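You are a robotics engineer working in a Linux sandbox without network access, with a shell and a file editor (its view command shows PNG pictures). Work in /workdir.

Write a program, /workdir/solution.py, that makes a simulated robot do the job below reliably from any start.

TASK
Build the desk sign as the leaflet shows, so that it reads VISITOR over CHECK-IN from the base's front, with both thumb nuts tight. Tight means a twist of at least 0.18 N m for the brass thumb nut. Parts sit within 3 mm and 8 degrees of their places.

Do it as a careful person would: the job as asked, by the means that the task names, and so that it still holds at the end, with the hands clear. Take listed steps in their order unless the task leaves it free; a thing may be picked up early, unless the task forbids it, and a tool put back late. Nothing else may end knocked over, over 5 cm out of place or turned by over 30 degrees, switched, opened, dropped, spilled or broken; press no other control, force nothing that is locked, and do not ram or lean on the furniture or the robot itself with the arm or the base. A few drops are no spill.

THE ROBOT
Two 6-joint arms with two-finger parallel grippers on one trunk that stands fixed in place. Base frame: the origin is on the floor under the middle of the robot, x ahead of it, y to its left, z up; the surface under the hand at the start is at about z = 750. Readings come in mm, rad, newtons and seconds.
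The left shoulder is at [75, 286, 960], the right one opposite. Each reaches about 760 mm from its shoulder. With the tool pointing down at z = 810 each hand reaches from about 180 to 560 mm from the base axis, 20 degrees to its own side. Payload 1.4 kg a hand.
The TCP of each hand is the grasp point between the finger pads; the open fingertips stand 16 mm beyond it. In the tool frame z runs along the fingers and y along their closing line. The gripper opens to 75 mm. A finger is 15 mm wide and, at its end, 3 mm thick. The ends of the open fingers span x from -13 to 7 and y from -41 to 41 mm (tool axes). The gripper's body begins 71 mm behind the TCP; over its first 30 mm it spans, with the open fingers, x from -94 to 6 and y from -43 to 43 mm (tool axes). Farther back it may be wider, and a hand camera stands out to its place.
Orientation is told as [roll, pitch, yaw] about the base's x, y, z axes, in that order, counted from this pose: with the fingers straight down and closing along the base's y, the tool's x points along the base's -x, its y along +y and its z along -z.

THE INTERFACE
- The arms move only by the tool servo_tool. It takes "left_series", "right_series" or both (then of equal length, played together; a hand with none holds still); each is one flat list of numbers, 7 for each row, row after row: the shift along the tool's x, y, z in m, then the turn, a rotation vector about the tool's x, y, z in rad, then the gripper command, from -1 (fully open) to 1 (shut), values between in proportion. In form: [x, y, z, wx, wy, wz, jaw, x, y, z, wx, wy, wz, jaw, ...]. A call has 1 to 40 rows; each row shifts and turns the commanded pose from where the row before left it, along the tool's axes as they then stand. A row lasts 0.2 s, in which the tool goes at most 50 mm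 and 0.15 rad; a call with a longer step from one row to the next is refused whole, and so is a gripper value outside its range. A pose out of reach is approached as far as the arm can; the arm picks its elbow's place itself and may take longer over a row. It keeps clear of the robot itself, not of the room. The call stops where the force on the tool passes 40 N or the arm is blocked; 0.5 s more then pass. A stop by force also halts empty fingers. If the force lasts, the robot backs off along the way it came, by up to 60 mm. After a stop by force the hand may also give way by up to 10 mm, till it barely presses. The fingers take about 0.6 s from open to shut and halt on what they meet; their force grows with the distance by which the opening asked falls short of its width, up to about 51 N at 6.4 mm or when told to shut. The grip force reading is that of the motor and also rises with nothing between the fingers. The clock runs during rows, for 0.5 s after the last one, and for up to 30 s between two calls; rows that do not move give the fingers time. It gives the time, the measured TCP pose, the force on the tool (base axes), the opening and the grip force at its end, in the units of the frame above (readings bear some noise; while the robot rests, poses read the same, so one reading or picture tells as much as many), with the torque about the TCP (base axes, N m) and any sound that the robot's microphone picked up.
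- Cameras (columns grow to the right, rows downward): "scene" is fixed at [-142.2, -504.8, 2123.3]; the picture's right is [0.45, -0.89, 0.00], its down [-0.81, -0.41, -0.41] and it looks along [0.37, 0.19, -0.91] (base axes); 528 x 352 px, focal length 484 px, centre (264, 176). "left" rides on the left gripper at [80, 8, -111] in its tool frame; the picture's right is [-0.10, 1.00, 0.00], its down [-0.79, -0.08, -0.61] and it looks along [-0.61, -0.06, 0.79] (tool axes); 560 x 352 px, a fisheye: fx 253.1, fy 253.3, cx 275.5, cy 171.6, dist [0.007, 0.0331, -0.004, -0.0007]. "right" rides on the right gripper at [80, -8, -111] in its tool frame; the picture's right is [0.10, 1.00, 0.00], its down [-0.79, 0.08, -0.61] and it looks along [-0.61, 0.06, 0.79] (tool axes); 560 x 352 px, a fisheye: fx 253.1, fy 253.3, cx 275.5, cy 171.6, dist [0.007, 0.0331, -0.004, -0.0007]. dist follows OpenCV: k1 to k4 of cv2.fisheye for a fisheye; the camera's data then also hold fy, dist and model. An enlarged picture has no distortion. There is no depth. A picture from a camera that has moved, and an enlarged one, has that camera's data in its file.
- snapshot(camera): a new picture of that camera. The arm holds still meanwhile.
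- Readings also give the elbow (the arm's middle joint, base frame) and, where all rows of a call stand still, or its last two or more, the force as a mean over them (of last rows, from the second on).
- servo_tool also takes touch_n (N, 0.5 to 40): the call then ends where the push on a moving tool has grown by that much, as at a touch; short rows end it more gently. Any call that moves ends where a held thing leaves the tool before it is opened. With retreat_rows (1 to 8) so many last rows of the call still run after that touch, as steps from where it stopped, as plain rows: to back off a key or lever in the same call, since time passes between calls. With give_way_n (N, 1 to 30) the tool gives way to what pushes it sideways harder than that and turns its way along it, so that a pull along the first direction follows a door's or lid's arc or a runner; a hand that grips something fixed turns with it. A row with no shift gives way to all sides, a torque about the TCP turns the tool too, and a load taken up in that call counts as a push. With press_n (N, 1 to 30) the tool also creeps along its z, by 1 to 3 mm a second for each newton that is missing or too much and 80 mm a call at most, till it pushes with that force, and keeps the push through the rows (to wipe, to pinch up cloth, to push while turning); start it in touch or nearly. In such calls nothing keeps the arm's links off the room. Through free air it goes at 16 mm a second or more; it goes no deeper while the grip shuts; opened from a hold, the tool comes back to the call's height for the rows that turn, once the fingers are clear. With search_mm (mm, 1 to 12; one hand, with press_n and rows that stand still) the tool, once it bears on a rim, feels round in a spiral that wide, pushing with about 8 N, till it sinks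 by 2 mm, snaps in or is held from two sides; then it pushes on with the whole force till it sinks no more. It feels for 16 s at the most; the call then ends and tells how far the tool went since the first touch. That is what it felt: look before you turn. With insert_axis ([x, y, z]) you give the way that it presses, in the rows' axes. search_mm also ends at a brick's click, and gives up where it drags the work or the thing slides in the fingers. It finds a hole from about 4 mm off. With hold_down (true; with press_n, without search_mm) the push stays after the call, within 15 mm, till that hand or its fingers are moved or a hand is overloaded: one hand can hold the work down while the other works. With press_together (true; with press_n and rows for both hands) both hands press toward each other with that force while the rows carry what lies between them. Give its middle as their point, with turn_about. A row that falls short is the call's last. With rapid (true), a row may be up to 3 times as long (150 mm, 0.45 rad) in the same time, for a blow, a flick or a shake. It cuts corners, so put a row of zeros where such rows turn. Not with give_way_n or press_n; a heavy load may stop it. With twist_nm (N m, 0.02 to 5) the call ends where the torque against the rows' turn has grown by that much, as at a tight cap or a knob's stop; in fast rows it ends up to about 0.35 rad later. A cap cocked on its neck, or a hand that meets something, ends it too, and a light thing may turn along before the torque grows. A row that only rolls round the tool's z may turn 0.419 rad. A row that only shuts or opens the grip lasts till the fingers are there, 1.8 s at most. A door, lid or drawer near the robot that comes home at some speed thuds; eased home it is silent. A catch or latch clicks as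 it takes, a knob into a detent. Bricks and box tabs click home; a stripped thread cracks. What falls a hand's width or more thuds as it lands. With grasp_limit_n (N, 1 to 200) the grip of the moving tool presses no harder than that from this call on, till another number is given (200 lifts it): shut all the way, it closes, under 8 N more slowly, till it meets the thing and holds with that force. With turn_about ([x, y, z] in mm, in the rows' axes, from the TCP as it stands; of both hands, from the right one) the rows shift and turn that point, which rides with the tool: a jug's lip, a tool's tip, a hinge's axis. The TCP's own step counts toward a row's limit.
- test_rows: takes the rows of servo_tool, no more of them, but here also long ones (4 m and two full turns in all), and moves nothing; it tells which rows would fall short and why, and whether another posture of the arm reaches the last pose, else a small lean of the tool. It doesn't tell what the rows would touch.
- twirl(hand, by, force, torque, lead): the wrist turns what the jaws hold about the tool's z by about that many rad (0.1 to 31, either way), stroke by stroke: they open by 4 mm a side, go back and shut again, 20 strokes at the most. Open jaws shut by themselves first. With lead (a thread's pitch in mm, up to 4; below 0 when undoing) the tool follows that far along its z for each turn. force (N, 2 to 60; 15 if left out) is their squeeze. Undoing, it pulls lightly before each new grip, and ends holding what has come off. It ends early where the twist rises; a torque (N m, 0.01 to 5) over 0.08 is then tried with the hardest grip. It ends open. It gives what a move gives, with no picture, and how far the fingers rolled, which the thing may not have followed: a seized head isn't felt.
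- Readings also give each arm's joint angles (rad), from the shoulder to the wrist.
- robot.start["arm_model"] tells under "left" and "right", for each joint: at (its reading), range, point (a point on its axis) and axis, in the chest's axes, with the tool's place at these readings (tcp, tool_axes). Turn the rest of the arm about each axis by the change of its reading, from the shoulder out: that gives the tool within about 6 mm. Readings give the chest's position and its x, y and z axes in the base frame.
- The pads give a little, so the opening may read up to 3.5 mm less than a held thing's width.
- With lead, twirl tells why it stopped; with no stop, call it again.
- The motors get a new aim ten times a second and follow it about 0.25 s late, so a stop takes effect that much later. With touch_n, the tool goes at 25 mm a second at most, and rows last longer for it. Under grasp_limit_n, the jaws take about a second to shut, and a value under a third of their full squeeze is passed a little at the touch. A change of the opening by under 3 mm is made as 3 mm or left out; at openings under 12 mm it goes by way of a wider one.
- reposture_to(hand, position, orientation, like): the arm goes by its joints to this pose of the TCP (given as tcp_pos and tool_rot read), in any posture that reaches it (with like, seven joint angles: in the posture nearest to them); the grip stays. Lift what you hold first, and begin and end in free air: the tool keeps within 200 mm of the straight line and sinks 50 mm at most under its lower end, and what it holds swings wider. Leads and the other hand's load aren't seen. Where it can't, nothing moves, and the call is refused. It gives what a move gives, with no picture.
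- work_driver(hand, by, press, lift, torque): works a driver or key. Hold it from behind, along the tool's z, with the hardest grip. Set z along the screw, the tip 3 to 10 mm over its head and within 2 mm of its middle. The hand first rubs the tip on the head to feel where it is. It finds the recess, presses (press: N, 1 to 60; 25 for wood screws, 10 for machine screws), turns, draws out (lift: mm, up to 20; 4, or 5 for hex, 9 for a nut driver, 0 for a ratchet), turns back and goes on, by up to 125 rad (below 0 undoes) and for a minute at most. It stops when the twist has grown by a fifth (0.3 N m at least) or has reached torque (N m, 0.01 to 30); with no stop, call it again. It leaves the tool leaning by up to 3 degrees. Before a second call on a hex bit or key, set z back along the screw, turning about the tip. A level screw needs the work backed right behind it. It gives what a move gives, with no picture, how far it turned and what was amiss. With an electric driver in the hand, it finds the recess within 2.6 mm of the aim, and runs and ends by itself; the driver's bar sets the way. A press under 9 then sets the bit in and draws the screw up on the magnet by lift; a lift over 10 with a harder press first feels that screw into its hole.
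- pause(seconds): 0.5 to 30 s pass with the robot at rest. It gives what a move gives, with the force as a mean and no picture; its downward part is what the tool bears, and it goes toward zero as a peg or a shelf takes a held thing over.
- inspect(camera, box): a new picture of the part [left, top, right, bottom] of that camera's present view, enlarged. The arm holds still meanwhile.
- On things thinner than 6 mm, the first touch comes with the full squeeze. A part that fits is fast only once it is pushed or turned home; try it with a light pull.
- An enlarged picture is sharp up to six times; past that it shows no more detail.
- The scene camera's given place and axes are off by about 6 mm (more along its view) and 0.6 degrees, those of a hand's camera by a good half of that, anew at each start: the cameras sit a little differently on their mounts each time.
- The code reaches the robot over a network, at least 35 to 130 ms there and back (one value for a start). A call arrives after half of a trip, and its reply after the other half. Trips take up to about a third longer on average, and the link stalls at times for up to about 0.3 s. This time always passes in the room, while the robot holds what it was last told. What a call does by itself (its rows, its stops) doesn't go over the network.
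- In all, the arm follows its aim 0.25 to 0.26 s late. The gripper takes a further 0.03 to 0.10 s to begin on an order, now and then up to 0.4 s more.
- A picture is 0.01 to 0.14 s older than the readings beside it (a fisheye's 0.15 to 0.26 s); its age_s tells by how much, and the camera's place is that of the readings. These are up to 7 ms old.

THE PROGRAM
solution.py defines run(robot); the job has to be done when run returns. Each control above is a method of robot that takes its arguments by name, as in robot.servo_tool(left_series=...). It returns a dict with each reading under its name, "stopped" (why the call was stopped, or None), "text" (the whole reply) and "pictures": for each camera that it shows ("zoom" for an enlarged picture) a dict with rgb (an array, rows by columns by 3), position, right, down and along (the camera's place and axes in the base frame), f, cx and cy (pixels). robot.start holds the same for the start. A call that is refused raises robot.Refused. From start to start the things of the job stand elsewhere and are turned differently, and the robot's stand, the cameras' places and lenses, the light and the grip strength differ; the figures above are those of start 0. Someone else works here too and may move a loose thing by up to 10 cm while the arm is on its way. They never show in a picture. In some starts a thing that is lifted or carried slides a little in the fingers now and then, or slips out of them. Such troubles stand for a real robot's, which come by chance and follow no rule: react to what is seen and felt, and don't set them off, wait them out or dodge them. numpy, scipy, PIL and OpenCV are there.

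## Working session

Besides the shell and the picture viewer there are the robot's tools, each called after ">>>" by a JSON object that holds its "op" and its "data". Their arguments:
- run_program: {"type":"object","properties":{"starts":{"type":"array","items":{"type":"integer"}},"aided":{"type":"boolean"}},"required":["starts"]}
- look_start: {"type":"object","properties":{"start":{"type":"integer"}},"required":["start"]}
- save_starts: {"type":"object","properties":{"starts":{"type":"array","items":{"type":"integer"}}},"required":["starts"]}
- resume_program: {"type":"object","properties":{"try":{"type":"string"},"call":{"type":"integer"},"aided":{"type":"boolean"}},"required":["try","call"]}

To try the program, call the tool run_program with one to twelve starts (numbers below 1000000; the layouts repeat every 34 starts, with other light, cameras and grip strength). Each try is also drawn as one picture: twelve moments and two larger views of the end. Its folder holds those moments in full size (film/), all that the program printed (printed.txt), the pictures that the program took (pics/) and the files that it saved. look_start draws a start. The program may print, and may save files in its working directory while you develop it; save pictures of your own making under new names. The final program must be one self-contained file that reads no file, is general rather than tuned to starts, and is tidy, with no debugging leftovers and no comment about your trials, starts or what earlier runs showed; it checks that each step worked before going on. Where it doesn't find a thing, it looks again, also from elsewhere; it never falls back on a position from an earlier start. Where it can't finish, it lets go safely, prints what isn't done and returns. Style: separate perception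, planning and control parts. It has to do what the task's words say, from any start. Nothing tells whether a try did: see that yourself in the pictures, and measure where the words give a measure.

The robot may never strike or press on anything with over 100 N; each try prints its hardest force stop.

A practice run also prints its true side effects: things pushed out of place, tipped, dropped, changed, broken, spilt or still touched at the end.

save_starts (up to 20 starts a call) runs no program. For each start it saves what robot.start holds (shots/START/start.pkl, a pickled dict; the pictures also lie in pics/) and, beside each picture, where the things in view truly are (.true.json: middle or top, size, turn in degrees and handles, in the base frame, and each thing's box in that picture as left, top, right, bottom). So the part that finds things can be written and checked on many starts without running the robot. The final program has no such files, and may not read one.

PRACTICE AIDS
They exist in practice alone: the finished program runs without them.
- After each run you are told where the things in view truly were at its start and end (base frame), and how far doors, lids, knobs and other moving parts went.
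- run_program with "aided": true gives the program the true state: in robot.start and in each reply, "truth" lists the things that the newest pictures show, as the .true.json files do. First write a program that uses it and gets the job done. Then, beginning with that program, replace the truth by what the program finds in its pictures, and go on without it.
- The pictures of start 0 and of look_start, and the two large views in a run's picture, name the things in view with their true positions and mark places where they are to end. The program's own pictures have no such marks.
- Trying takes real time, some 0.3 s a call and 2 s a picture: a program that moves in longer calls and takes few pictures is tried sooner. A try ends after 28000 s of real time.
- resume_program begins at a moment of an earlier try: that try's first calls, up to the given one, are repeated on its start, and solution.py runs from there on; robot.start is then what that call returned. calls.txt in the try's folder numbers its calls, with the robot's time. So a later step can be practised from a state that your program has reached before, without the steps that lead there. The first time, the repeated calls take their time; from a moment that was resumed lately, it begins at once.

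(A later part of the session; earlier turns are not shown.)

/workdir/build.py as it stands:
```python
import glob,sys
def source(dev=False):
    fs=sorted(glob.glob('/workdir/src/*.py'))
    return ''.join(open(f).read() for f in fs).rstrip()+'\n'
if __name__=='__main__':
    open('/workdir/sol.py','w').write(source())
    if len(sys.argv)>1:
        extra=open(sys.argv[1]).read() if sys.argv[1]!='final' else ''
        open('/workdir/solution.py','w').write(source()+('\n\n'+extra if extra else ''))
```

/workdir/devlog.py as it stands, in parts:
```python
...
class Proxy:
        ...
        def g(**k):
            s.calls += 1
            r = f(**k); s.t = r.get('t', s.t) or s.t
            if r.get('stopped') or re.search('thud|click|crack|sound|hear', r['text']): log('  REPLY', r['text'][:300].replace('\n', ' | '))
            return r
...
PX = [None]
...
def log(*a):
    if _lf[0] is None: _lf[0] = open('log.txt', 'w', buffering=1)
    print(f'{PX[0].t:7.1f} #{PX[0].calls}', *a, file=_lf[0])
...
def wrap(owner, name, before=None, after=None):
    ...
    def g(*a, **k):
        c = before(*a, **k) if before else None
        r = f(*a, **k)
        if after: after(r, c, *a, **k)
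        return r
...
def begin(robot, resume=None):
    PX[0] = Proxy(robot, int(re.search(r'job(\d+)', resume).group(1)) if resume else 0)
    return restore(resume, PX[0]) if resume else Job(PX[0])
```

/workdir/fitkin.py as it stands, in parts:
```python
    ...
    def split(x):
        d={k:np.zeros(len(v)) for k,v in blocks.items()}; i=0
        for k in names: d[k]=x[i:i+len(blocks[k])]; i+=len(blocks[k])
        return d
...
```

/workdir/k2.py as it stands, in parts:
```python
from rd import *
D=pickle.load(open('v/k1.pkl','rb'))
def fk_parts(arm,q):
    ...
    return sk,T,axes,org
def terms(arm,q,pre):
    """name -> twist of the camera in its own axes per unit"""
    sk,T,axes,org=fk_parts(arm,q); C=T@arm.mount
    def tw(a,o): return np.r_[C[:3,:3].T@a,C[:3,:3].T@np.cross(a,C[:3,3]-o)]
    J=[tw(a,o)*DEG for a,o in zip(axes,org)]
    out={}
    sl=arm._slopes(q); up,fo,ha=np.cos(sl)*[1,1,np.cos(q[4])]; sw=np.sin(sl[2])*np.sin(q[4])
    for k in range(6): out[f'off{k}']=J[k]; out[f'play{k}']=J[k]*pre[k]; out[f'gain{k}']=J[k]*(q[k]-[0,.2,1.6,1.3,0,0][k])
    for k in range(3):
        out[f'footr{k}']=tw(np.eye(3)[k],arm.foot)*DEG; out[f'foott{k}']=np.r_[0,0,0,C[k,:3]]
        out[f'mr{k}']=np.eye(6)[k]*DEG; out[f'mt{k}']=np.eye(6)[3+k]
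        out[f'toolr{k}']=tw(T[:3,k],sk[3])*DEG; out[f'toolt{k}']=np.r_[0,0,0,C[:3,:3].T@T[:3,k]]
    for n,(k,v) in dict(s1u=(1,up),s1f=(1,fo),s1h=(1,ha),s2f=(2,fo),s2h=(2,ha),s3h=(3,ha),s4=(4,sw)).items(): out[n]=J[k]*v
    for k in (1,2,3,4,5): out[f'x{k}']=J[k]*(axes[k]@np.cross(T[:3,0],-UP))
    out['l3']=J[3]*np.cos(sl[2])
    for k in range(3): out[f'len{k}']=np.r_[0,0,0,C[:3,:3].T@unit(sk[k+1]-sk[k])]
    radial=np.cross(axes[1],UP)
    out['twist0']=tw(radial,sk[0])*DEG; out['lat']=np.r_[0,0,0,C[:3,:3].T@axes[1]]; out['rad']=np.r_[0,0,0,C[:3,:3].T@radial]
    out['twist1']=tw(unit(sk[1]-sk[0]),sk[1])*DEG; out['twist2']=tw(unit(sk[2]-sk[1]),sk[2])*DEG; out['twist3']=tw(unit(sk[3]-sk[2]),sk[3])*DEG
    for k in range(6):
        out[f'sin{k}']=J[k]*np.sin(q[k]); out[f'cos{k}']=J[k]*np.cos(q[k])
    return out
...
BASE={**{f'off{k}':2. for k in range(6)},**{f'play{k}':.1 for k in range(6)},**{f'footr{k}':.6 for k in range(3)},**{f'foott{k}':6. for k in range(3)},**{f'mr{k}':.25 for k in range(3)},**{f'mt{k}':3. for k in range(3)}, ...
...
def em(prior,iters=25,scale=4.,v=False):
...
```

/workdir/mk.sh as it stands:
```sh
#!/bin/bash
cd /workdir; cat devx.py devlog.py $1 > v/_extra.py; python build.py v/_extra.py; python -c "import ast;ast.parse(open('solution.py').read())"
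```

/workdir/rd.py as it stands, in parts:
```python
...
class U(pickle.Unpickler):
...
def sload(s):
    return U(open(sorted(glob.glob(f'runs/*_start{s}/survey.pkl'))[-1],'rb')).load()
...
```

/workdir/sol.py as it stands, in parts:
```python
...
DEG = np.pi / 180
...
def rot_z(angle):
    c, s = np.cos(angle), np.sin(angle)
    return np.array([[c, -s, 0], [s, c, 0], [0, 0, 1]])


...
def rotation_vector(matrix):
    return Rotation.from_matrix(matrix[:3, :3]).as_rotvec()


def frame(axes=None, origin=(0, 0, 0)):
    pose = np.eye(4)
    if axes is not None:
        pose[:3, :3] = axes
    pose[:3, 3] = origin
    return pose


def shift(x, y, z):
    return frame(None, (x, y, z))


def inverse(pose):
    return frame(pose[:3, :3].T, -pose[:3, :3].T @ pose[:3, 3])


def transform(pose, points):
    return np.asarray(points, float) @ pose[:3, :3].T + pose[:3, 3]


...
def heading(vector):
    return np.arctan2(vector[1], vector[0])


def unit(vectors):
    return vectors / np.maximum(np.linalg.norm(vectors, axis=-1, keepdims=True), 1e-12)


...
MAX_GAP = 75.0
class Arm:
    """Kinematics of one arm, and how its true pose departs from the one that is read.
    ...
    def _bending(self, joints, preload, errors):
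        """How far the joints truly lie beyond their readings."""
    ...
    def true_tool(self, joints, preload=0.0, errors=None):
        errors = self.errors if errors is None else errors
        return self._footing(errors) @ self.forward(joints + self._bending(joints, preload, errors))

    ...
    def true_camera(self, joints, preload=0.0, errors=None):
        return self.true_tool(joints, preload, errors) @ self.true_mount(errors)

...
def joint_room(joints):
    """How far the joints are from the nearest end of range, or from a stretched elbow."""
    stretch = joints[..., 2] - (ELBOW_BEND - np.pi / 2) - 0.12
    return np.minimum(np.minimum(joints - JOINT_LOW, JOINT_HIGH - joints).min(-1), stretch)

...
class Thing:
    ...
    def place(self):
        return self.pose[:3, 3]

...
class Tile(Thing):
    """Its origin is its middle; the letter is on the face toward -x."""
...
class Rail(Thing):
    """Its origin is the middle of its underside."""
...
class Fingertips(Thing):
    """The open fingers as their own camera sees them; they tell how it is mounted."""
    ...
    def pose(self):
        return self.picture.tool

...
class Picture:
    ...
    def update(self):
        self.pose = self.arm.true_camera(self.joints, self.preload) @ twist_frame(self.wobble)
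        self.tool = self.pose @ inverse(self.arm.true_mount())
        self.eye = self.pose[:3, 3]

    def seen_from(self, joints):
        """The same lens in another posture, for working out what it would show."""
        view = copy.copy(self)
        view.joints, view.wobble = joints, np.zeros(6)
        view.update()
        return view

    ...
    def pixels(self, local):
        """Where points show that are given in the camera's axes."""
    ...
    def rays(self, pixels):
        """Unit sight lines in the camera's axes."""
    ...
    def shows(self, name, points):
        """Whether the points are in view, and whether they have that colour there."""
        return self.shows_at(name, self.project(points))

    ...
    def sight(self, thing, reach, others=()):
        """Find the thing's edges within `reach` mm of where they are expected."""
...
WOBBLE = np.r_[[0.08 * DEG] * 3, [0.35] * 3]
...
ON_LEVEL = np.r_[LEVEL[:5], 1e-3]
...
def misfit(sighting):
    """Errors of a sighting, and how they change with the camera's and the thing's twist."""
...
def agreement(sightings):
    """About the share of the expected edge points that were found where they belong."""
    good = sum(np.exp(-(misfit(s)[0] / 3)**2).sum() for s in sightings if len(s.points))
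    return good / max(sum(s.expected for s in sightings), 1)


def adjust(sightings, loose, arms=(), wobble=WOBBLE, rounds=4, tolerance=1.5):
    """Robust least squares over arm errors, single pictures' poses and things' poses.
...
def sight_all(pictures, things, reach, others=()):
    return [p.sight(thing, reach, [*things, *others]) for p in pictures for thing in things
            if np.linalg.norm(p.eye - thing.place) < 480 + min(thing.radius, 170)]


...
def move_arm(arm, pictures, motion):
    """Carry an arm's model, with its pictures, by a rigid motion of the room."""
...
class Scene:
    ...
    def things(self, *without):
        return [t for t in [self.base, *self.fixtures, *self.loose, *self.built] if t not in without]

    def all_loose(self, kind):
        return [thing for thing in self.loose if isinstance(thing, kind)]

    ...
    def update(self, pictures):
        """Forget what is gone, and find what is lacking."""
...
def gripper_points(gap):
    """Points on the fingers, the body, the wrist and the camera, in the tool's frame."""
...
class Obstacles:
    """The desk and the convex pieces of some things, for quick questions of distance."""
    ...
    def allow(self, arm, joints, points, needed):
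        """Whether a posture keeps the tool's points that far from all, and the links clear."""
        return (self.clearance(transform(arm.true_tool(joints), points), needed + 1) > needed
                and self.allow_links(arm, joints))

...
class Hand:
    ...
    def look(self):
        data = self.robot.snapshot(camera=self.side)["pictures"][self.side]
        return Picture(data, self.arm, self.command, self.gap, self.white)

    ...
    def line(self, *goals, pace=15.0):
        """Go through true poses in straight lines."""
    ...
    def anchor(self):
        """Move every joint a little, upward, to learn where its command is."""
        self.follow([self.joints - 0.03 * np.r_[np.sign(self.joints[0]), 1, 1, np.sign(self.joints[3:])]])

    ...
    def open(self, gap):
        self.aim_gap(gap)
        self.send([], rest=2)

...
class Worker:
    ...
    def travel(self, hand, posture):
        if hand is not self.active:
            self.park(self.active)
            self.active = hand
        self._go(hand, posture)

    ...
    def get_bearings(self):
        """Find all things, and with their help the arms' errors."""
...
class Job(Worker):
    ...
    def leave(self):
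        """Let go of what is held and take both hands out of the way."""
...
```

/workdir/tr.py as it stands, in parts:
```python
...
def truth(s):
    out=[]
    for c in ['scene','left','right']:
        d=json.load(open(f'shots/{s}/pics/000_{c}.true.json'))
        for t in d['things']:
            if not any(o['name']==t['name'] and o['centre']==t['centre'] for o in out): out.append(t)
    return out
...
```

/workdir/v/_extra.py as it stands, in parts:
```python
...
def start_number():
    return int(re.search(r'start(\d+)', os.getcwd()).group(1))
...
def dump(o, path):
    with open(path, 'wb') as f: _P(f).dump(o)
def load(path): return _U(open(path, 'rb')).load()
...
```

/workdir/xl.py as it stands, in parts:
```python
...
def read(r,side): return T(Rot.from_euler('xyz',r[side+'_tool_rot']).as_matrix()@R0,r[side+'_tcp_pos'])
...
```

```bash
cd /workdir; cat > k3.py <<'E'
from k2 import *
cands=['x1','x2','x3','x4','x5','x3 x4','toolr0 toolr1','toolt0 toolt1','toolt2','len0','len1','len2','twist0','twist1','twist2','twist3','lat','rad',*[f'gain{k}' for k in range(6)],*[f'sin{k} cos{k}' for k in range(6)]]
P=dict(BASE); l0=em(P,15)[0]
for step in range(5):
    res=sorted([(em({**P,**{n:.3 for n in ex.split()}},15)[0]-l0,ex) for ex in cands if ex.split()[0] not in P])[::-1]
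    print([(round(a),b) for a,b in res[:5]]); P.update({n:.3 for n in res[0][1].split()}); l0,h,w,jw,_=em(P,15); print(' ',{n:h[n] for n in P if n not in BASE},w,jw)
print(h)
E
time python k3.py
```

```text
[(236, 'toolt0 toolt1'), (159, 'toolr0 toolr1'), (54, 'x3 x4'), (45, 'sin2 cos2'), (41, 'toolt2')]
  {'toolt0': (0.49, 0.14, 0.88), 'toolt1': (0.24, 0.09, 0.54)} [0.04 0.04 0.05 0.31 0.39 0.32] [0.07 0.01 0.02 0.04 0.03 0.02]
[(62, 'sin2 cos2'), (54, 'sin5 cos5'), (51, 'len0'), (50, 'toolt2'), (49, 'gain2')]
  {'toolt0': (0.49, 0.14, 0.88), 'toolt1': (0.15, 0.08, 0.52), 'sin2': (0.24, 0.1, 0.32), 'cos2': (-0.35, 0.03, 0.05)} [0.04 0.03 0.05 0.19 0.34 0.37] [0.07 0.01 0.01 0.04 0.03 0.02]
[(50, 'sin5 cos5'), (43, 'toolt2'), (35, 'gain5'), (27, 'sin0 cos0'), (27, 'x5')]
  {'toolt0': (0.63, 0.14, 0.87), 'toolt1': (0.15, 0.08, 0.53), 'sin2': (0.1, 0.11, 0.36), 'cos2': (-0.34, 0.03, 0.05), 'sin5': (-0.06, 0.01, 0.0), 'cos5': (0.03, 0.01, 0.02)} [0.04 0.03 0.04 0.21 0.35 0.38] [0.07 0.01 0.01 0.04 0.04 0.01]
[(44, 'toolt2'), (31, 'sin0 cos0'), (20, 'x1'), (16, 'sin3 cos3'), (15, 'gain5')]
  {'toolt0': (0.67, 0.13, 0.85), 'toolt1': (0.17, 0.09, 0.53), 'sin2': (-0.04, 0.11, 0.38), 'cos2': (-0.28, 0.03, 0.06), 'sin5': (-0.06, 0.01, 0.01), 'cos5': (0.03, 0.01, 0.03), 'toolt2': (-3.18, 0.32, 0.0)} [0.04 0.03 0.04 0.22 0.35 0.29] [0.07 0.01 0.01 0.04 0.04 0.01]
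[(35, 'sin0 cos0'), (20, 'x1'), (16, 'gain5'), (12, 'sin3 cos3'), (10, 'twist0')]
  {'toolt0': (0.68, 0.14, 0.87), 'toolt1': (0.22, 0.09, 0.53), 'sin2': (-0.0, 0.11, 0.39), 'cos2': (-0.26, 0.03, 0.06), 'sin5': (-0.05, 0.01, 0.01), 'cos5': (-0.0, 0.01, 0.04), 'toolt2': (-3.29, 0.32, 0.0), 'sin0': (-0.02, 0.01, 0.04), 'cos0': (0.28, 0.03, 0.05)} [0.04 0.03 0.03 0.21 0.35 0.27] [0.06 0.01 0.01 0.04 0.04 0.01]
{'off0': (-0.15, 7.07, 0.36), 'off1': (-0.95, 2.05, 0.28), 'off2': (-2.44, 1.87, 0.14), 'off3': (-0.13, 0.35, 2.25), 'off4': (0.15, 0.23, 1.53), 'off5': (-0.77, 0.33, 2.22), 'play0': (-0.14, 0.01, 0.0), 'play1': (-0.05, 0.01, 0.01), 'play2': (-0.03, 0.0, 0.0), 'play3': (-0.05, 0.01, 0.02), 'play4': (-0.09, 0.01, 0.02), 'play5': (-0.06, 0.01, 0.01), 'footr0': (0.14, 0.03, 0.21), 'footr1': (-0.96, 0.06, 0.36), 'footr2': (-0.15, 7.07, 0.11), 'foott0': (-2.36, 1.53, 10.5), 'foott1': (0.95, 0.43, 2.91), 'foott2': (-2.96, 0.62, 1.46), 'mr0': (-0.01, 0.03, 0.22), 'mr1': (-0.09, 0.04, 0.25), 'mr2': (0.02, 0.04, 0.15), 'mt0': (0.09, 0.29, 1.87), 'mt1': (-0.36, 0.31, 2.1), 'mt2': (0.12, 0.62, 4.21), 's1u': (0.49, 0.04, 0.01), 's1f': (1.53, 2.05, 0.09), 's1h': (0.05, 0.12, 0.01), 's2f': (2.12, 1.91, 0.05), 's2h': (0.1, 0.16, 0.01), 's3h': (0.47, 0.11, 0.23), 's4': (-0.71, 0.07, 0.17), 'toolt0': (0.68, 0.14, 0.87), 'toolt1': (0.22, 0.09, 0.53), 'sin2': (-0.0, 0.11, 0.39), 'cos2': (-0.26, 0.03, 0.06), 'sin5': (-0.05, 0.01, 0.01), 'cos5': (-0.0, 0.01, 0.04), 'toolt2': (-3.29, 0.32, 0.0), 'sin0': (-0.02, 0.01, 0.04), 'cos0': (0.28, 0.03, 0.05)}
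real	0m48.400s
user	0m48.203s
sys	0m0.183s
```

```bash
cd /workdir; cat > e7.py <<'E'
def run(robot):
    job = begin(robot); shots = []
    wrap(Hand, 'look', None, lambda r, c, h: shots.append(r))
    out = {}; rng = np.random.default_rng(start_number())
    try:
        job.get_bearings(); out['n_survey'] = len(shots); sc = job.scene; ob = Obstacles(sc.things())
        out['extra'] = []
        for side, count in (('right', 55), ('left', 30)):
            h = job.hands[side]; Q = []
            while len(Q) < count:
                q = np.r_[rng.uniform(-1.1, 1.1), rng.uniform(-.4, 1.5), rng.uniform(.4, 2.6), 0, rng.normal(0, .35), rng.uniform(-1.95, 1.95)]
                q[3] = np.pi - q[1] - q[2] + rng.normal(-.15, .45)
                if joint_room(q) < .08: continue
                T = h.arm.true_tool(q); x, y, z = T[:3, 3]
                if not (170 < x < 700 and 795 < z < 900 and abs(y - sc.base.place[1]) < 520 and y * np.sign(h.arm.foot[1]) > -220 and T[2, 2] < -.45): continue
                if x > sc.base.place[0] + 190 and abs(y - sc.base.place[1]) < 280: continue
                v = h.lens.seen_from(q); P = np.array([t.place for t in sc.all_loose(Tile)])
                if (v.shows('open', P)[0] & (np.linalg.norm(P - v.eye, axis=1) < 420)).sum() < 3: continue
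                if ob.allow(h.arm, q, gripper_points(MAX_GAP), 28.): Q.append(q)
            while Q:
                q = Q.pop(int(np.argmin([np.abs((a - h.joints) * [1.5, 1, 1, 1, 1, .6]).max() for a in Q])))
                try:
                    job.travel(h, q); kind = 'fast'; hist = [h.joints]
                    if rng.random() < .6:
                        kind = 'slow'
                        for _ in range(2):
                            h.line(shift(*rng.normal(0, 3, 3)) @ h.tool, pace=4); hist.append(h.joints)
                    p = h.look(); out['extra'].append((p, kind, hist, h.command.copy(), {k: v for k, v in h.reading.items() if k.startswith(side)}))
                except Trouble: h.anchor()
        print(f"t {PX[0].t:.0f}", len(sc.all_loose(Tile)), len(sc.all_loose(Nut)), len(sc.all_loose(Rail)))
        job.leave()
    except Exception:
        log(traceback.format_exc()); print(traceback.format_exc()[-600:])
    for p in shots: p.masks = {}
    out.update(scene=job.scene, arms={k: h.arm for k, h in job.hands.items()}, survey=shots[:out.get('n_survey', 99)])
    dump(out, 'survey.pkl')
E
./mk.sh e7.py
```

```text
(no output)
```

>>> {"op": "run_program", "data": {"starts": [23,24,25,26,27,28]}}

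```text
start 23: the program ran to its end; ended at 482 s after 314 calls; force stops 0; side effects: none; picture: runs/023_start23/film.png
truly, at the start (base frame, mm): slotted rail middle [516.0, -100.0, 771.0], turned -90.0 degrees; top rail middle [454.0, -100.0, 769.0], turned -90.0 degrees; letter c tile middle [354.0, 347.0, 774.0], turned -10.0 degrees; letter h tile middle [399.0, -400.0, 779.0], turned -90.0 degrees; letter e tile middle [581.0, 161.0, 774.0], turned 8.0 degrees; letter c tile middle [266.0, -485.0, 774.0], turned -36.0 degrees; letter k tile middle [553.0, -357.0, 774.0], turned -93.0 degrees; dash tile middle [383.0, 300.0, 774.0], turned 149.0 degrees; letter i tile middle [400.0, 200.0, 779.0], turned -90.0 degrees; letter n tile middle [399.0, -348.0, 779.0], turned -90.0 degrees; letter v tile middle [240.0, 171.0, 774.0], turned 115.0 degrees; letter i tile middle [474.0, -452.0, 779.0], turned -90.0 degrees; letter s tile middle [475.0, 252.0, 779.0], turned -90.0 degrees; letter i tile middle [403.0, -523.0, 774.0], turned -135.0 degrees; letter t tile middle [279.0, -124.0, 774.0], turned -118.0 degrees; letter o tile middle [623.0, -404.0, 774.0], turned -53.0 degrees
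truly, at the end (base frame, mm): slotted rail middle [516.0, -100.0, 771.0], turned -90.0 degrees; top rail middle [454.0, -100.0, 769.0], turned -90.0 degrees; letter c tile middle [354.0, 347.0, 774.0], turned -10.0 degrees; letter h tile middle [399.0, -400.0, 779.0], turned -90.0 degrees; letter e tile middle [581.0, 161.0, 774.0], turned 8.0 degrees; letter c tile middle [266.0, -485.0, 774.0], turned -36.0 degrees; letter k tile middle [553.0, -357.0, 774.0], turned -93.0 degrees; dash tile middle [383.0, 300.0, 774.0], turned 149.0 degrees; letter i tile middle [400.0, 200.0, 779.0], turned -90.0 degrees; letter n tile middle [399.0, -348.0, 779.0], turned -90.0 degrees; letter v tile middle [240.0, 171.0, 774.0], turned 115.0 degrees; letter i tile middle [474.0, -452.0, 779.0], turned -90.0 degrees; letter s tile middle [475.0, 252.0, 779.0], turned -90.0 degrees; letter i tile middle [403.0, -523.0, 774.0], turned -135.0 degrees; letter t tile middle [279.0, -124.0, 774.0], turned -118.0 degrees; letter o tile middle [623.0, -404.0, 774.0], turned -53.0 degrees
t 474 15 2 2

start 24: the program ran to its end; ended at 538 s after 328 calls; force stops 0; side effects: none; picture: runs/023_start24/film.png
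truly, at the start (base frame, mm): slotted rail middle [566.0, -250.0, 771.0], turned -90.0 degrees; top rail middle [504.0, -250.0, 769.0], turned -90.0 degrees; letter c tile middle [394.0, 178.0, 774.0], turned 146.0 degrees; letter h tile middle [449.0, -550.0, 779.0], turned -90.0 degrees; letter e tile middle [524.0, 155.0, 774.0], turned 65.0 degrees; letter c tile middle [369.0, -713.0, 774.0], turned 76.0 degrees; letter k tile middle [521.0, -446.0, 774.0], turned 12.0 degrees; dash tile middle [375.0, 102.0, 779.0], turned -90.0 degrees; letter i tile middle [450.0, 50.0, 779.0], turned -90.0 degrees; letter n tile middle [304.0, -543.0, 774.0], turned 41.0 degrees; letter v tile middle [329.0, -307.0, 774.0], turned -41.0 degrees; letter i tile middle [524.0, -602.0, 779.0], turned -90.0 degrees; letter s tile middle [525.0, 102.0, 779.0], turned -90.0 degrees; letter i tile middle [307.0, -645.0, 774.0], turned 90.0 degrees; letter t tile middle [319.0, -143.0, 774.0], turned 114.0 degrees; letter o tile middle [576.0, -487.0, 774.0], turned 132.0 degrees
truly, at the end (base frame, mm): slotted rail middle [566.0, -250.0, 771.0], turned -90.0 degrees; top rail middle [504.0, -250.0, 769.0], turned -90.0 degrees; letter c tile middle [394.0, 178.0, 774.0], turned 146.0 degrees; letter h tile middle [449.0, -550.0, 779.0], turned -90.0 degrees; letter e tile middle [524.0, 155.0, 774.0], turned 65.0 degrees; letter c tile middle [369.0, -713.0, 774.0], turned 76.0 degrees; letter k tile middle [521.0, -446.0, 774.0], turned 12.0 degrees; dash tile middle [375.0, 102.0, 779.0], turned -90.0 degrees; letter i tile middle [450.0, 50.0, 779.0], turned -90.0 degrees; letter n tile middle [304.0, -543.0, 774.0], turned 41.0 degrees; letter v tile middle [329.0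, -307.0, 774.0], turned -41.0 degrees; letter i tile middle [524.0, -602.0, 779.0], turned -90.0 degrees; letter s tile middle [525.0, 102.0, 779.0], turned -90.0 degrees; letter i tile middle [307.0, -645.0, 774.0], turned 90.0 degrees; letter t tile middle [319.0, -143.0, 774.0], turned 114.0 degrees; letter o tile middle [576.0, -487.0, 774.0], turned 132.0 degrees
t 531 15 2 2

start 25: the program ran to its end; ended at 459 s after 294 calls; force stops 0; side effects: none; picture: runs/023_start25/film.png
truly, at the start (base frame, mm): slotted rail middle [532.0, -174.0, 771.0], turned -94.0 degrees; top rail middle [470.0, -170.0, 769.0], turned -94.0 degrees; letter c tile middle [295.0, -82.0, 774.0], turned 90.0 degrees; letter h tile middle [399.0, -500.0, 779.0], turned -90.0 degrees; letter e tile middle [430.0, 218.0, 774.0], turned 129.0 degrees; letter c tile middle [267.0, -614.0, 774.0], turned -92.0 degrees; letter k tile middle [549.0, -374.0, 774.0], turned 37.0 degrees; dash tile middle [262.0, 190.0, 774.0], turned 172.0 degrees; letter i tile middle [400.0, 100.0, 779.0], turned -90.0 degrees; letter n tile middle [272.0, -312.0, 774.0], turned 113.0 degrees; letter v tile middle [250.0, -3.0, 774.0], turned -13.0 degrees; letter i tile middle [474.0, -552.0, 779.0], turned -90.0 degrees; letter s tile middle [475.0, 152.0, 779.0], turned -90.0 degrees; letter i tile middle [204.0, -443.0, 774.0], turned -156.0 degrees; letter t tile middle [362.0, 271.0, 774.0], turned 166.0 degrees; letter o tile middle [593.0, -492.0, 774.0], turned 70.0 degrees
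truly, at the end (base frame, mm): slotted rail middle [532.0, -174.0, 771.0], turned -94.0 degrees; top rail middle [470.0, -170.0, 769.0], turned -94.0 degrees; letter c tile middle [295.0, -82.0, 774.0], turned 90.0 degrees; letter h tile middle [399.0, -500.0, 779.0], turned -90.0 degrees; letter e tile middle [430.0, 218.0, 774.0], turned 129.0 degrees; letter c tile middle [267.0, -614.0, 774.0], turned -92.0 degrees; letter k tile middle [549.0, -374.0, 774.0], turned 37.0 degrees; dash tile middle [262.0, 190.0, 774.0], turned 172.0 degrees; letter i tile middle [400.0, 100.0, 779.0], turned -90.0 degrees; letter n tile middle [272.0, -312.0, 774.0], turned 113.0 degrees; letter v tile middle [250.0, -3.0, 774.0], turned -13.0 degrees; letter i tile middle [474.0, -552.0, 779.0], turned -90.0 degrees; letter s tile middle [475.0, 152.0, 779.0], turned -90.0 degrees; letter i tile middle [204.0, -443.0, 774.0], turned -156.0 degrees; letter t tile middle [362.0, 271.0, 774.0], turned 166.0 degrees; letter o tile middle [593.0, -492.0, 774.0], turned 70.0 degrees
t 450 15 2 2

start 26: the program ran to its end; ended at 518 s after 324 calls; force stops 0; side effects: none; picture: runs/023_start26/film.png
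truly, at the start (base frame, mm): slotted rail middle [516.0, -250.0, 771.0], turned -90.0 degrees; top rail middle [454.0, -250.0, 769.0], turned -90.0 degrees; letter c tile middle [223.0, 113.0, 774.0], turned 163.0 degrees; letter h tile middle [405.0, -541.0, 779.0], turned -86.0 degrees; letter e tile middle [614.0, 46.0, 774.0], turned 136.0 degrees; letter c tile middle [256.0, -189.0, 774.0], turned -150.0 degrees; letter k tile middle [521.0, -660.0, 774.0], turned 69.0 degrees; dash tile middle [409.0, 159.0, 774.0], turned 65.0 degrees; letter i tile middle [400.0, 50.0, 779.0], turned -90.0 degrees; letter n tile middle [257.0, -343.0, 774.0], turned 109.0 degrees; letter v tile middle [221.0, -243.0, 774.0], turned 65.0 degrees; letter i tile middle [483.0, -588.0, 779.0], turned -86.0 degrees; letter s tile middle [475.0, 102.0, 779.0], turned -90.0 degrees; letter i tile middle [373.0, -706.0, 774.0], turned -43.0 degrees; letter t tile middle [258.0, -52.0, 774.0], turned 45.0 degrees; letter o tile middle [608.0, -626.0, 774.0], turned -8.0 degrees
truly, at the end (base frame, mm): slotted rail middle [516.0, -250.0, 771.0], turned -90.0 degrees; top rail middle [454.0, -250.0, 769.0], turned -90.0 degrees; letter c tile middle [223.0, 113.0, 774.0], turned 163.0 degrees; letter h tile middle [405.0, -541.0, 779.0], turned -86.0 degrees; letter e tile middle [614.0, 46.0, 774.0], turned 136.0 degrees; letter c tile middle [256.0, -189.0, 774.0], turned -150.0 degrees; letter k tile middle [521.0, -660.0, 774.0], turned 69.0 degrees; dash tile middle [409.0, 159.0, 774.0], turned 65.0 degrees; letter i tile middle [400.0, 50.0, 779.0], turned -90.0 degrees; letter n tile middle [257.0, -343.0, 774.0], turned 109.0 degrees; letter v tile middle [221.0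, -243.0, 774.0], turned 65.0 degrees; letter i tile middle [483.0, -588.0, 779.0], turned -86.0 degrees; letter s tile middle [475.0, 102.0, 779.0], turned -90.0 degrees; letter i tile middle [373.0, -706.0, 774.0], turned -43.0 degrees; letter t tile middle [258.0, -52.0, 774.0], turned 45.0 degrees; letter o tile middle [608.0, -626.0, 774.0], turned -8.0 degrees
t 510 15 2 2

start 27: the program ran to its end; ended at 514 s after 326 calls; force stops 0; side effects: none; picture: runs/023_start27/film.png
truly, at the start (base frame, mm): slotted rail middle [466.0, -254.0, 771.0], turned -92.0 degrees; top rail middle [404.0, -253.0, 769.0], turned -92.0 degrees; letter c tile middle [209.0, 100.0, 774.0], turned -123.0 degrees; letter h tile middle [347.0, -562.0, 779.0], turned -90.0 degrees; letter e tile middle [589.0, 42.0, 774.0], turned -120.0 degrees; letter c tile middle [184.0, -661.0, 774.0], turned -30.0 degrees; letter k tile middle [517.0, -486.0, 774.0], turned -135.0 degrees; dash tile middle [349.0, 168.0, 774.0], turned 5.0 degrees; letter i tile middle [350.0, 50.0, 779.0], turned -90.0 degrees; letter n tile middle [215.0, -266.0, 774.0], turned -115.0 degrees; letter v tile middle [206.0, 11.0, 774.0], turned 81.0 degrees; letter i tile middle [422.0, -615.0, 779.0], turned -90.0 degrees; letter s tile middle [425.0, 102.0, 779.0], turned -90.0 degrees; letter i tile middle [170.0, -493.0, 774.0], turned 27.0 degrees; letter t tile middle [349.0, -2.0, 779.0], turned -90.0 degrees; letter o tile middle [392.0, -684.0, 774.0], turned -102.0 degrees
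truly, at the end (base frame, mm): slotted rail middle [466.0, -254.0, 771.0], turned -92.0 degrees; top rail middle [404.0, -253.0, 769.0], turned -92.0 degrees; letter c tile middle [209.0, 100.0, 774.0], turned -123.0 degrees; letter h tile middle [347.0, -562.0, 779.0], turned -90.0 degrees; letter e tile middle [589.0, 42.0, 774.0], turned -120.0 degrees; letter c tile middle [184.0, -661.0, 774.0], turned -30.0 degrees; letter k tile middle [517.0, -486.0, 774.0], turned -135.0 degrees; dash tile middle [349.0, 168.0, 774.0], turned 5.0 degrees; letter i tile middle [350.0, 50.0, 779.0], turned -90.0 degrees; letter n tile middle [215.0, -266.0, 774.0], turned -115.0 degrees; letter v tile middle [206.0, 11.0, 774.0], turned 81.0 degrees; letter i tile middle [422.0, -615.0, 779.0], turned -90.0 degrees; letter s tile middle [425.0, 102.0, 779.0], turned -90.0 degrees; letter i tile middle [170.0, -493.0, 774.0], turned 27.0 degrees; letter t tile middle [349.0, -2.0, 779.0], turned -90.0 degrees; letter o tile middle [392.0, -684.0, 774.0], turned -102.0 degrees
t 505 15 2 2

start 28: the program ran to its end; ended at 505 s after 325 calls; force stops 0; side effects: none; picture: runs/023_start28/film.png
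truly, at the start (base frame, mm): slotted rail middle [466.0, -200.0, 771.0], turned -90.0 degrees; top rail middle [404.0, -200.0, 769.0], turned -90.0 degrees; letter c tile middle [178.0, 234.0, 774.0], turned -137.0 degrees; letter h tile middle [349.0, -500.0, 779.0], turned -90.0 degrees; letter e tile middle [401.0, -8.0, 774.0], turned -18.0 degrees; letter c tile middle [226.0, -199.0, 774.0], turned -138.0 degrees; letter k tile middle [484.0, -594.0, 774.0], turned -26.0 degrees; dash tile middle [229.0, -126.0, 774.0], turned -162.0 degrees; letter i tile middle [349.0, 100.0, 779.0], turned -90.0 degrees; letter n tile middle [201.0, -333.0, 774.0], turned 29.0 degrees; letter v tile middle [179.0, 24.0, 774.0], turned -169.0 degrees; letter i tile middle [424.0, -552.0, 779.0], turned -90.0 degrees; letter s tile middle [424.0, 152.0, 779.0], turned -90.0 degrees; letter i tile middle [309.0, -614.0, 774.0], turned -15.0 degrees; letter t tile middle [356.0, 5.0, 774.0], turned 171.0 degrees; letter o tile middle [496.0, -462.0, 774.0], turned 96.0 degrees
truly, at the end (base frame, mm): slotted rail middle [466.0, -200.0, 771.0], turned -90.0 degrees; top rail middle [404.0, -200.0, 769.0], turned -90.0 degrees; letter c tile middle [178.0, 234.0, 774.0], turned -137.0 degrees; letter h tile middle [349.0, -500.0, 779.0], turned -90.0 degrees; letter e tile middle [401.0, -8.0, 774.0], turned -18.0 degrees; letter c tile middle [226.0, -199.0, 774.0], turned -138.0 degrees; letter k tile middle [484.0, -594.0, 774.0], turned -26.0 degrees; dash tile middle [229.0, -126.0, 774.0], turned -162.0 degrees; letter i tile middle [349.0, 100.0, 779.0], turned -90.0 degrees; letter n tile middle [201.0, -333.0, 774.0], turned 29.0 degrees; letter v tile middle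 [179.0, 24.0, 774.0], turned -169.0 degrees; letter i tile middle [424.0, -552.0, 779.0], turned -90.0 degrees; letter s tile middle [424.0, 152.0, 779.0], turned -90.0 degrees; letter i tile middle [309.0, -614.0, 774.0], turned -15.0 degrees; letter t tile middle [356.0, 5.0, 774.0], turned 171.0 degrees; letter o tile middle [496.0, -462.0, 774.0], turned 96.0 degrees
t 497 15 2 2
```

```bash
cd /workdir; cat > k4.py <<'E'
from rd import *
def lensJ(x):
    p=x.picture; local=(transform(x.thing.pose,x.points)-p.eye)@p.pose[:3,:3]; r=unit(local); uv=p.pixels(local); out=[]
    rad=np.linalg.norm((uv-p.centre)/p.focal,axis=1,keepdims=True)
    for d in ((uv-p.centre)*.01,(uv-p.centre)*.01*rad**2,np.array([1.,0]),np.array([0,1.]),(uv-p.centre)*[.01,-.01]):
        out.append(((p.rays(uv+d*.1)-p.rays(uv))*x.normals).sum(1)*10)
    return np.array(out).T
def record(p,things,extra={}):
    for reach in (4,2.5):
        S=[x for x in sight_all([p],things,reach) if len(x.points)]
        for it in range(3):
            H=np.zeros((11,11)); g=np.zeros(11)
            for x in S:
                e,J,_=misfit(x); J=np.c_[J,lensJ(x)]; W=J.T/(1+(e/1.5)**2); H+=W@J; g+=W@e
            if it<2: p.wobble=p.wobble-np.linalg.solve(H[:6,:6]+np.diag(1/(10*WOBBLE)**2),g[:6]+p.wobble/(10*WOBBLE)**2); p.update()
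    return dict(q=p.joints,pre=p.preload,pose=p.pose,H=H,g=g,n=sum(len(x.points) for x in S),ag=agreement(S),**extra)
def fingers(arm,P):
    q=copy.copy(P[0]); q.rgb=np.sort([p.rgb for p in P],axis=0)[-2]; e0=arm.errors.copy(); q.wobble=np.zeros(6)
    for reach in (9,5,2.5,1.5):
        q.update(); sg=q.sight(Fingertips(q),reach)
        for it in range(4):
            e,J,_=misfit(sg); J=np.c_[J,lensJ(sg)]; W=J.T/(1+(e/max(1.5,2*reach))**2); Hf=W@J; g=W@e; sp=Arm.SPREAD[Arm.MOUNT]
            if it<3: arm.errors[Arm.MOUNT]-=np.linalg.solve(Hf[:6,:6]+np.diag(1/(3*sp)**2),g[:6]+arm.errors[Arm.MOUNT]/(3*sp)**2); q.update()
    r=dict(errors=e0,Hf=Hf,gf=g,mf=arm.errors[Arm.MOUNT].copy()); arm.errors=e0; return r
out=[]
for s in range(23,29):
    D=sload(s); sc=D['scene']; allp=D['survey']+[e[0] for e in D['extra']]; tiles=[]; pairs=[]
    for t in truth(s):
        if 'tile' in t['name'] and t['tilt']==0:
            q=Tile(frame(rot_z((t['yaw']+90)*DEG),t['centre'])@shift(.5,0,0)); tiles.append(q)
            m=min(sc.all_loose(Tile),key=lambda m:np.linalg.norm(m.place-q.place)); pairs.append((q.place[0]+1j*q.place[1],m.place[0]+1j*m.place[1]))
    a,b=np.array(pairs).T; r=((a-a.mean())*(b-b.mean()).conj()).sum(); r/=abs(r); o=a.mean()-r*b.mean()
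    M=frame(rot_z(np.angle(r)),(o.real,o.imag,0)); print(s,'fit err',abs(r*b+o-a).round(1))
    for arm in D['arms'].values(): move_arm(arm,[p for p in allp if p.arm is arm],M)
    for t in sc.things(): t.pose=M@t.pose
    rails=sc.all_loose(Rail); things=[sc.base,*rails,*tiles]
    loose={q:(q.pose,np.r_[1e-5,1e-5,.4*DEG,.3,.3,.05]) for q in tiles}|{q:(frame(rot_z(heading(q.pose[:3,0])),(*q.place[:2],750 if q is sc.base else 764)),np.r_[ON_LEVEL[:5],.5]) for q in [sc.base,*rails]}
    for reach in (6,4,3,2):
        S=sight_all(allp,things,reach,sc.fixtures); adjust(S,loose,list(D['arms'].values()),WOBBLE*3,rounds=3,tolerance=max(1.5,reach))
    print(agreement(S),sc.base.place,[r.place for r in rails],flush=True)
    for side,arm in D['arms'].items():
        rec=[record(p,things,dict(kind='survey')) for p in D['survey'] if p.arm is arm]+[record(p,things,dict(kind=k,hist=h,cmd=c,reading=rd)) for p,k,h,c,rd in D['extra'] if p.arm is arm]
        out.append(dict(s=s,side=side,mount=arm.mount,rec=rec,**fingers(arm,[p for p in D['survey'] if p.arm is arm])))
for s in range(23):
    arms,pics,zoom,base,rails,tiles=U(open(f'/tmp/true{s}.pkl','rb')).load()
    things=[base,*[Rail(r.pose,r.slotted) for r in rails],*tiles]
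    for side,arm in arms.items():
        out.append(dict(s=s,side=side,mount=arm.mount,rec=[record(p,things,dict(kind='old')) for p in pics[side]],**fingers(arm,pics[side])))
pickle.dump(out,open('v/k4.pkl','wb'))
E
time python k4.py
```

```text
23 fit err [2.3 0.9 1.2 2.  1.2 1.3 1.  0.5 0.7 1.4 1.5 1.9 0.9 1.6]
0.8186723492830119 [359.55 -99.72 750.05] [array([454.19, -99.87, 764.  ]), array([516.46, -99.77, 764.02])]
24 fit err [2.5 1.3 2.3 1.6 0.9 1.7 1.  1.3 0.5 2.  1.7 1.1 1.  1.1]
0.8147929757855545 [ 409.85 -250.24  750.02] [array([ 504.45, -250.19,  764.03]), array([ 566.82, -250.23,  764.01])]
25 fit err [0.1 0.9 2.  1.8 1.  1.1 0.5 0.5 0.7 1.4 0.9 0.8 1.9 0.8]
0.8611248041994948 [ 359.82 -200.38  749.9 ] [array([ 470.71, -169.75,  763.94]), array([ 532.92, -174.16,  763.91])]
26 fit err [1.6 1.1 1.7 0.9 1.1 1.6 0.8 0.6 1.2 1.  1.1 0.7 0.3 1.3]
0.8556889052434365 [ 359.58 -250.2   749.81] [array([ 454.09, -250.16,  763.88]), array([ 516.36, -250.22,  763.94])]
27 fit err [2.  1.8 2.3 2.1 1.3 2.5 0.9 1.  1.9 1.5 1.3 1.6 0.5 2.2]
0.8034720353775618 [ 309.65 -250.35  749.95] [array([ 404.62, -252.78,  763.98]), array([ 466.97, -254.53,  764.08])]
28 fit err [2.2 0.7 0.2 0.5 2.  0.5 1.  1.1 1.4 1.4 1.5 1.7 1.2 1. ]
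0.8415452358397305 [ 309.73 -199.82  749.91] [array([ 404.11, -199.78,  764.  ]), array([ 466.38, -199.87,  763.98])]
real	3m4.943s
user	3m4.041s
sys	0m0.531s
```

```bash
cd /workdir; python - <<'E'
s=open('k2.py').read()
a=s.index("ARMS=[]"); b=s.index("BASE=")
head=s[:a].replace("v/k1.pkl","v/k4.pkl")
new='''
LENS=['f','k1','cx','cy','asp']
def ext(T):
    T={n:np.r_[v,np.zeros(5)] for n,v in T.items()}
    T.update({n:np.eye(11)[6+k] for k,n in enumerate(LENS)}); return T
WIDE=np.diag(1/np.r_[30*WOBBLE,[10.]*5]**2)
def prepare(terms,D=D):
  ARMS=[]
  for d in D:
    arm=Arm(d['side'],d['mount']); arm.errors=d['errors']; e=d['errors']
    th={}
    for k in range(6): th[f'off{k}']=e[k]/DEG; th[f'play{k}']=e[25+k]/DEG
    for k in range(3): th[f'footr{k}']=e[6+k]/DEG; th[f'foott{k}']=e[9+k]; th[f'mr{k}']=e[12+k]/DEG; th[f'mt{k}']=e[15+k]
    for n,v in zip('s1u s1f s1h s2f s2h s3h s4'.split(),e[18:25]): th[n]=v/DEG
    obs=[]
    for r in d['rec']:
        if r['n']<60 or r['ag']<.6: continue
        m=inverse(arm.true_camera(r['q'],r['pre']))@r['pose']; t=np.r_[rotation_vector(m),m[:3,3],np.zeros(5)]; C=np.linalg.inv(r['H']+WIDE)
        T=ext(terms(arm,r['q']+arm._bending(r['q'],r['pre'],e),r['pre'],r))
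        obs.append((T,t-C@r['g']+sum(T[n]*v for n,v in th.items()),C,r))
    T={n:v*(n[:2] in('mr','mt') or n in LENS) for n,v in T.items()}; C=np.linalg.inv(d['Hf']+WIDE)
    ARMS.append((d['s'],d['side'],obs,(T,np.r_[d['mf'],np.zeros(5)]-C@d['gf'],4*C,None)))
  return ARMS
BASE={**{f'off{k}':2. for k in range(6)},**{f'play{k}':.1 for k in range(6)},**{f'footr{k}':.6 for k in range(3)},**{f'foott{k}':6. for k in range(3)},**{f'mr{k}':.25 for k in range(3)},**{f'mt{k}':3. for k in range(3)},**{n:.3 for n in 's1u s1f s1h s2f s2h s3h s4'.split()}}
def em(ARMS,prior,iters=25,scale=4.,zero=(),noise=None):
    names=list(prior); sd=np.array([prior[n] for n in names],float); mu=np.zeros(len(names)); nz=np.r_[WOBBLE,np.full(6,.05)] if noise is None else noise.copy()
    P=[]
    for _,_,obs,f in ARMS:
        O=[*obs,f]; X=np.array([[T[n] for n in names] for T,*_ in O]).transpose(0,2,1); Y=np.array([o[1] for o in O]); C=np.array([scale*o[2] for o in obs]+[f[2]])
        Z=np.array([np.c_[np.eye(11)[:,:6],np.array([T[f'off{k}'] for k in range(6)]).T] for T,*_ in O]); Z[-1]=0
        P.append((X,Y,C,Z))
    for it in range(iters):
        A=np.diag([1e6 if n in zero else 1e-2 for n in names]); b=np.zeros(len(mu)); R=[]
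        for X,Y,C,Z in P:
            N=C+(Z*nz**2)@Z.transpose(0,2,1); Ni=np.linalg.inv(N); NX=Ni@X; G=np.einsum('nij,nik->jk',X,NX); h=np.einsum('nij,ni->j',NX,Y)
            V=np.linalg.inv(G+np.diag(1/sd**2)); A+=G-G@V@G; b+=h-G@V@h; R.append((N,Ni,NX,G,h,V))
        mu=np.linalg.solve(A,b); num=np.zeros(len(mu)+12); den=num.copy(); ll=0; M=[]; RES=[]
        for (X,Y,C,Z),(N,Ni,NX,G,h,V) in zip(P,R):
            th=mu+V@(h-G@mu); r=Y-X@th; a=np.einsum('nij,nj->ni',Ni,r); M.append(th)
            ll+=-.5*((r*a).sum()+(((th-mu)/sd)**2).sum()+np.linalg.slogdet(N)[1].sum()+2*np.log(sd).sum()-np.linalg.slogdet(V)[1])
            num[:-12]+=((th-mu)/sd**2)**2; den[:-12]+=np.diag(G-G@V@G)
            K=Ni-NX@V@NX.transpose(0,2,1); za=np.einsum('nij,ni->nj',Z,a); num[-12:]+=(za**2).sum(0); den[-12:]+=np.einsum('nij,nik,nkj->j',Z,K,Z); RES.append(za*nz**2)
        f_=np.sqrt(num/np.maximum(den,1e-12)); sd=np.maximum(sd*f_[:-12],1e-3); nz*=f_[-12:]
    return dict(ll=ll,h=dict(zip(names,zip(mu.round(3),np.sqrt(np.diag(np.linalg.inv(A))).round(2),sd.round(2)))),nz=nz,w=np.r_[nz[:3]/DEG,nz[3:]].round(2),M=np.array(M),res=RES,sd=dict(zip(names,sd)))
def greedy(ARMS,P,cands,steps):
    r=em(ARMS,P,20); print(round(r['ll']),r['w'])
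    for step in range(steps):
        P0={n:max(v,.02) for n,v in r['sd'].items()}
        res=sorted([(em(ARMS,{**P0,**{n:.3 for n in ex.split()}},5,noise=r['nz'])['ll']-r['ll'],ex) for ex in cands if ex.split()[0] not in P0])[::-1]
        print([(round(a),b) for a,b in res[:6]]); r=em(ARMS,{**P0,**{n:.3 for n in res[0][1].split()}},15,noise=r['nz']); print(' ',{n:v for n,v in r['h'].items() if n not in P},r['w'],flush=True)
    print(r['h']); return r
if __name__=='__main__':
    ARMS=prepare(terms); print([len(a[2]) for a in ARMS[:12]])
    greedy(ARMS,BASE,['f','k1','cx cy','asp','x1','x2','x3','x4','x5','x3 x4','toolr0 toolr1','toolt0 toolt1','toolt2','len0','len1','len2','twist0','twist1','twist2','twist3','lat','rad','l3',*[f'gain{k}' for k in range(6)],*[f'sin{k} cos{k}' for k in range(6)]],7)
'''
open('k5.py','w').write(head.replace("def terms(arm,q,pre):","def terms(arm,q,pre,r):")+new)
E
time python k5.py
```

```text
[68, 38, 68, 35, 68, 38, 68, 39, 68, 36, 68, 37]
15104 [0.04 0.04 0.04 0.73 0.41 0.35 0.11 0.   0.02 0.09 0.07 0.09]
[(329, 'toolt0 toolt1'), (251, 'toolr0 toolr1'), (240, 'len0'), (193, 'asp'), (182, 'sin2 cos2'), (179, 'gain2')]
  {'toolt0': (0.507, 0.11, 0.78), 'toolt1': (0.02, 0.08, 0.56)} [0.03 0.03 0.03 0.59 0.36 0.34 0.09 0.   0.01 0.1  0.07 0.1 ]
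[(333, 'len0'), (240, 'sin2 cos2'), (235, 'gain2'), (155, 'len1'), (143, 'asp'), (113, 'rad')]
  {'toolt0': (0.535, 0.11, 0.79), 'toolt1': (-0.003, 0.08, 0.56), 'len0': (1.407, 0.13, 0.69)} [0.03 0.03 0.03 0.35 0.32 0.32 0.09 0.   0.01 0.08 0.07 0.11]
[(143, 'asp'), (80, 'toolt2'), (77, 'sin3 cos3'), (74, 'len1'), (37, 'gain3'), (35, 'sin0 cos0')]
  {'toolt0': (0.403, 0.11, 0.79), 'toolt1': (-0.001, 0.08, 0.56), 'len0': (1.41, 0.13, 0.68), 'asp': (0.046, 0.0, 0.01)} [0.03 0.03 0.03 0.36 0.32 0.32 0.09 0.   0.01 0.08 0.07 0.11]
[(111, 'f'), (88, 'sin3 cos3'), (85, 'len1'), (82, 'toolt2'), (46, 'k1'), (43, 'gain3')]
  {'toolt0': (0.234, 0.11, 0.78), 'toolt1': (0.006, 0.08, 0.56), 'len0': (1.262, 0.13, 0.7), 'asp': (0.06, 0.0, 0.01), 'f': (-0.135, 0.01, 0.01)} [0.03 0.03 0.03 0.34 0.32 0.32 0.09 0.   0.01 0.08 0.07 0.11]
[(80, 'sin3 cos3'), (80, 'toolt2'), (63, 'len1'), (35, 'sin0 cos0'), (35, 'gain3'), (34, 'x2')]
  {'toolt0': (0.244, 0.11, 0.78), 'toolt1': (0.004, 0.08, 0.56), 'len0': (1.294, 0.13, 0.72), 'asp': (0.061, 0.0, 0.01), 'f': (-0.13, 0.01, 0.0), 'sin3': (0.562, 0.04, 0.01), 'cos3': (0.117, 0.03, 0.02)} [0.03 0.03 0.03 0.33 0.3  0.31 0.09 0.   0.01 0.08 0.07 0.11]
[(69, 'toolt2'), (35, 'len1'), (34, 'sin0 cos0'), (28, 'x1'), (28, 'rad'), (27, 'x2')]
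  {'toolt0': (0.354, 0.11, 0.81), 'toolt1': (0.016, 0.08, 0.56), 'len0': (1.298, 0.13, 0.71), 'asp': (0.061, 0.0, 0.01), 'f': (-0.128, 0.01, 0.0), 'sin3': (0.526, 0.04, 0.0), 'cos3': (0.095, 0.03, 0.02), 'toolt2': (-1.791, 0.15, 0.29)} [0.03 0.02 0.03 0.33 0.29 0.29 0.09 0.01 0.02 0.08 0.07 0.11]
[(36, 'sin0 cos0'), (29, 'x2'), (29, 'x1'), (28, 'len1'), (24, 'sin5 cos5'), (21, 'gain5')]
  {'toolt0': (0.355, 0.11, 0.82), 'toolt1': (0.033, 0.08, 0.56), 'len0': (1.245, 0.13, 0.7), 'asp': (0.061, 0.0, 0.01), 'f': (-0.129, 0.01, 0.0), 'sin3': (0.522, 0.04, 0.0), 'cos3': (0.088, 0.03, 0.02), 'toolt2': (-1.867, 0.16, 0.4), 'sin0': (-0.013, 0.01, 0.06), 'cos0': (0.173, 0.03, 0.06)} [0.02 0.02 0.02 0.32 0.28 0.28 0.08 0.01 0.02 0.07 0.08 0.11]
{'off0': (-0.111, 7.07, 0.4), 'off1': (0.918, 0.14, 0.22), 'off2': (0.49, 0.12, 0.34), 'off3': (-1.07, 0.29, 2.1), 'off4': (0.21, 0.2, 1.56), 'off5': (-0.575, 0.3, 2.24), 'play0': (-0.151, 0.0, 0.0), 'play1': (-0.06, 0.0, 0.01), 'play2': (-0.026, 0.0, 0.0), 'play3': (-0.063, 0.0, 0.02), 'play4': (-0.124, 0.0, 0.01), 'play5': (-0.116, 0.01, 0.04), 'footr0': (0.105, 0.03, 0.19), 'footr1': (-0.953, 0.05, 0.35), 'footr2': (-0.111, 7.07, 0.12), 'foott0': (-2.394, 1.29, 9.91), 'foott1': (0.955, 0.39, 2.95), 'foott2': (-1.159, 0.3, 0.87), 'mr0': (0.013, 0.03, 0.21), 'mr1': (-0.111, 0.04, 0.22), 'mr2': (0.039, 0.03, 0.14), 'mt0': (0.663, 0.29, 2.09), 'mt1': (-0.504, 0.27, 2.03), 'mt2': (0.216, 0.54, 4.11), 's1u': (0.254, 0.02, 0.08), 's1f': (-0.362, 0.13, 0.22), 's1h': (0.113, 0.03, 0.01), 's2f': (-0.332, 0.13, 0.23), 's2h': (-0.053, 0.04, 0.0), 's3h': (0.941, 0.05, 0.12), 's4': (-0.442, 0.02, 0.0), 'toolt0': (0.355, 0.11, 0.82), 'toolt1': (0.033, 0.08, 0.56), 'len0': (1.245, 0.13, 0.7), 'asp': (0.061, 0.0, 0.01), 'f': (-0.129, 0.01, 0.0), 'sin3':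 (0.522, 0.04, 0.0), 'cos3': (0.088, 0.03, 0.02), 'toolt2': (-1.867, 0.16, 0.4), 'sin0': (-0.013, 0.01, 0.06), 'cos0': (0.173, 0.03, 0.06)}
real	0m46.395s
user	0m46.108s
sys	0m0.136s
```

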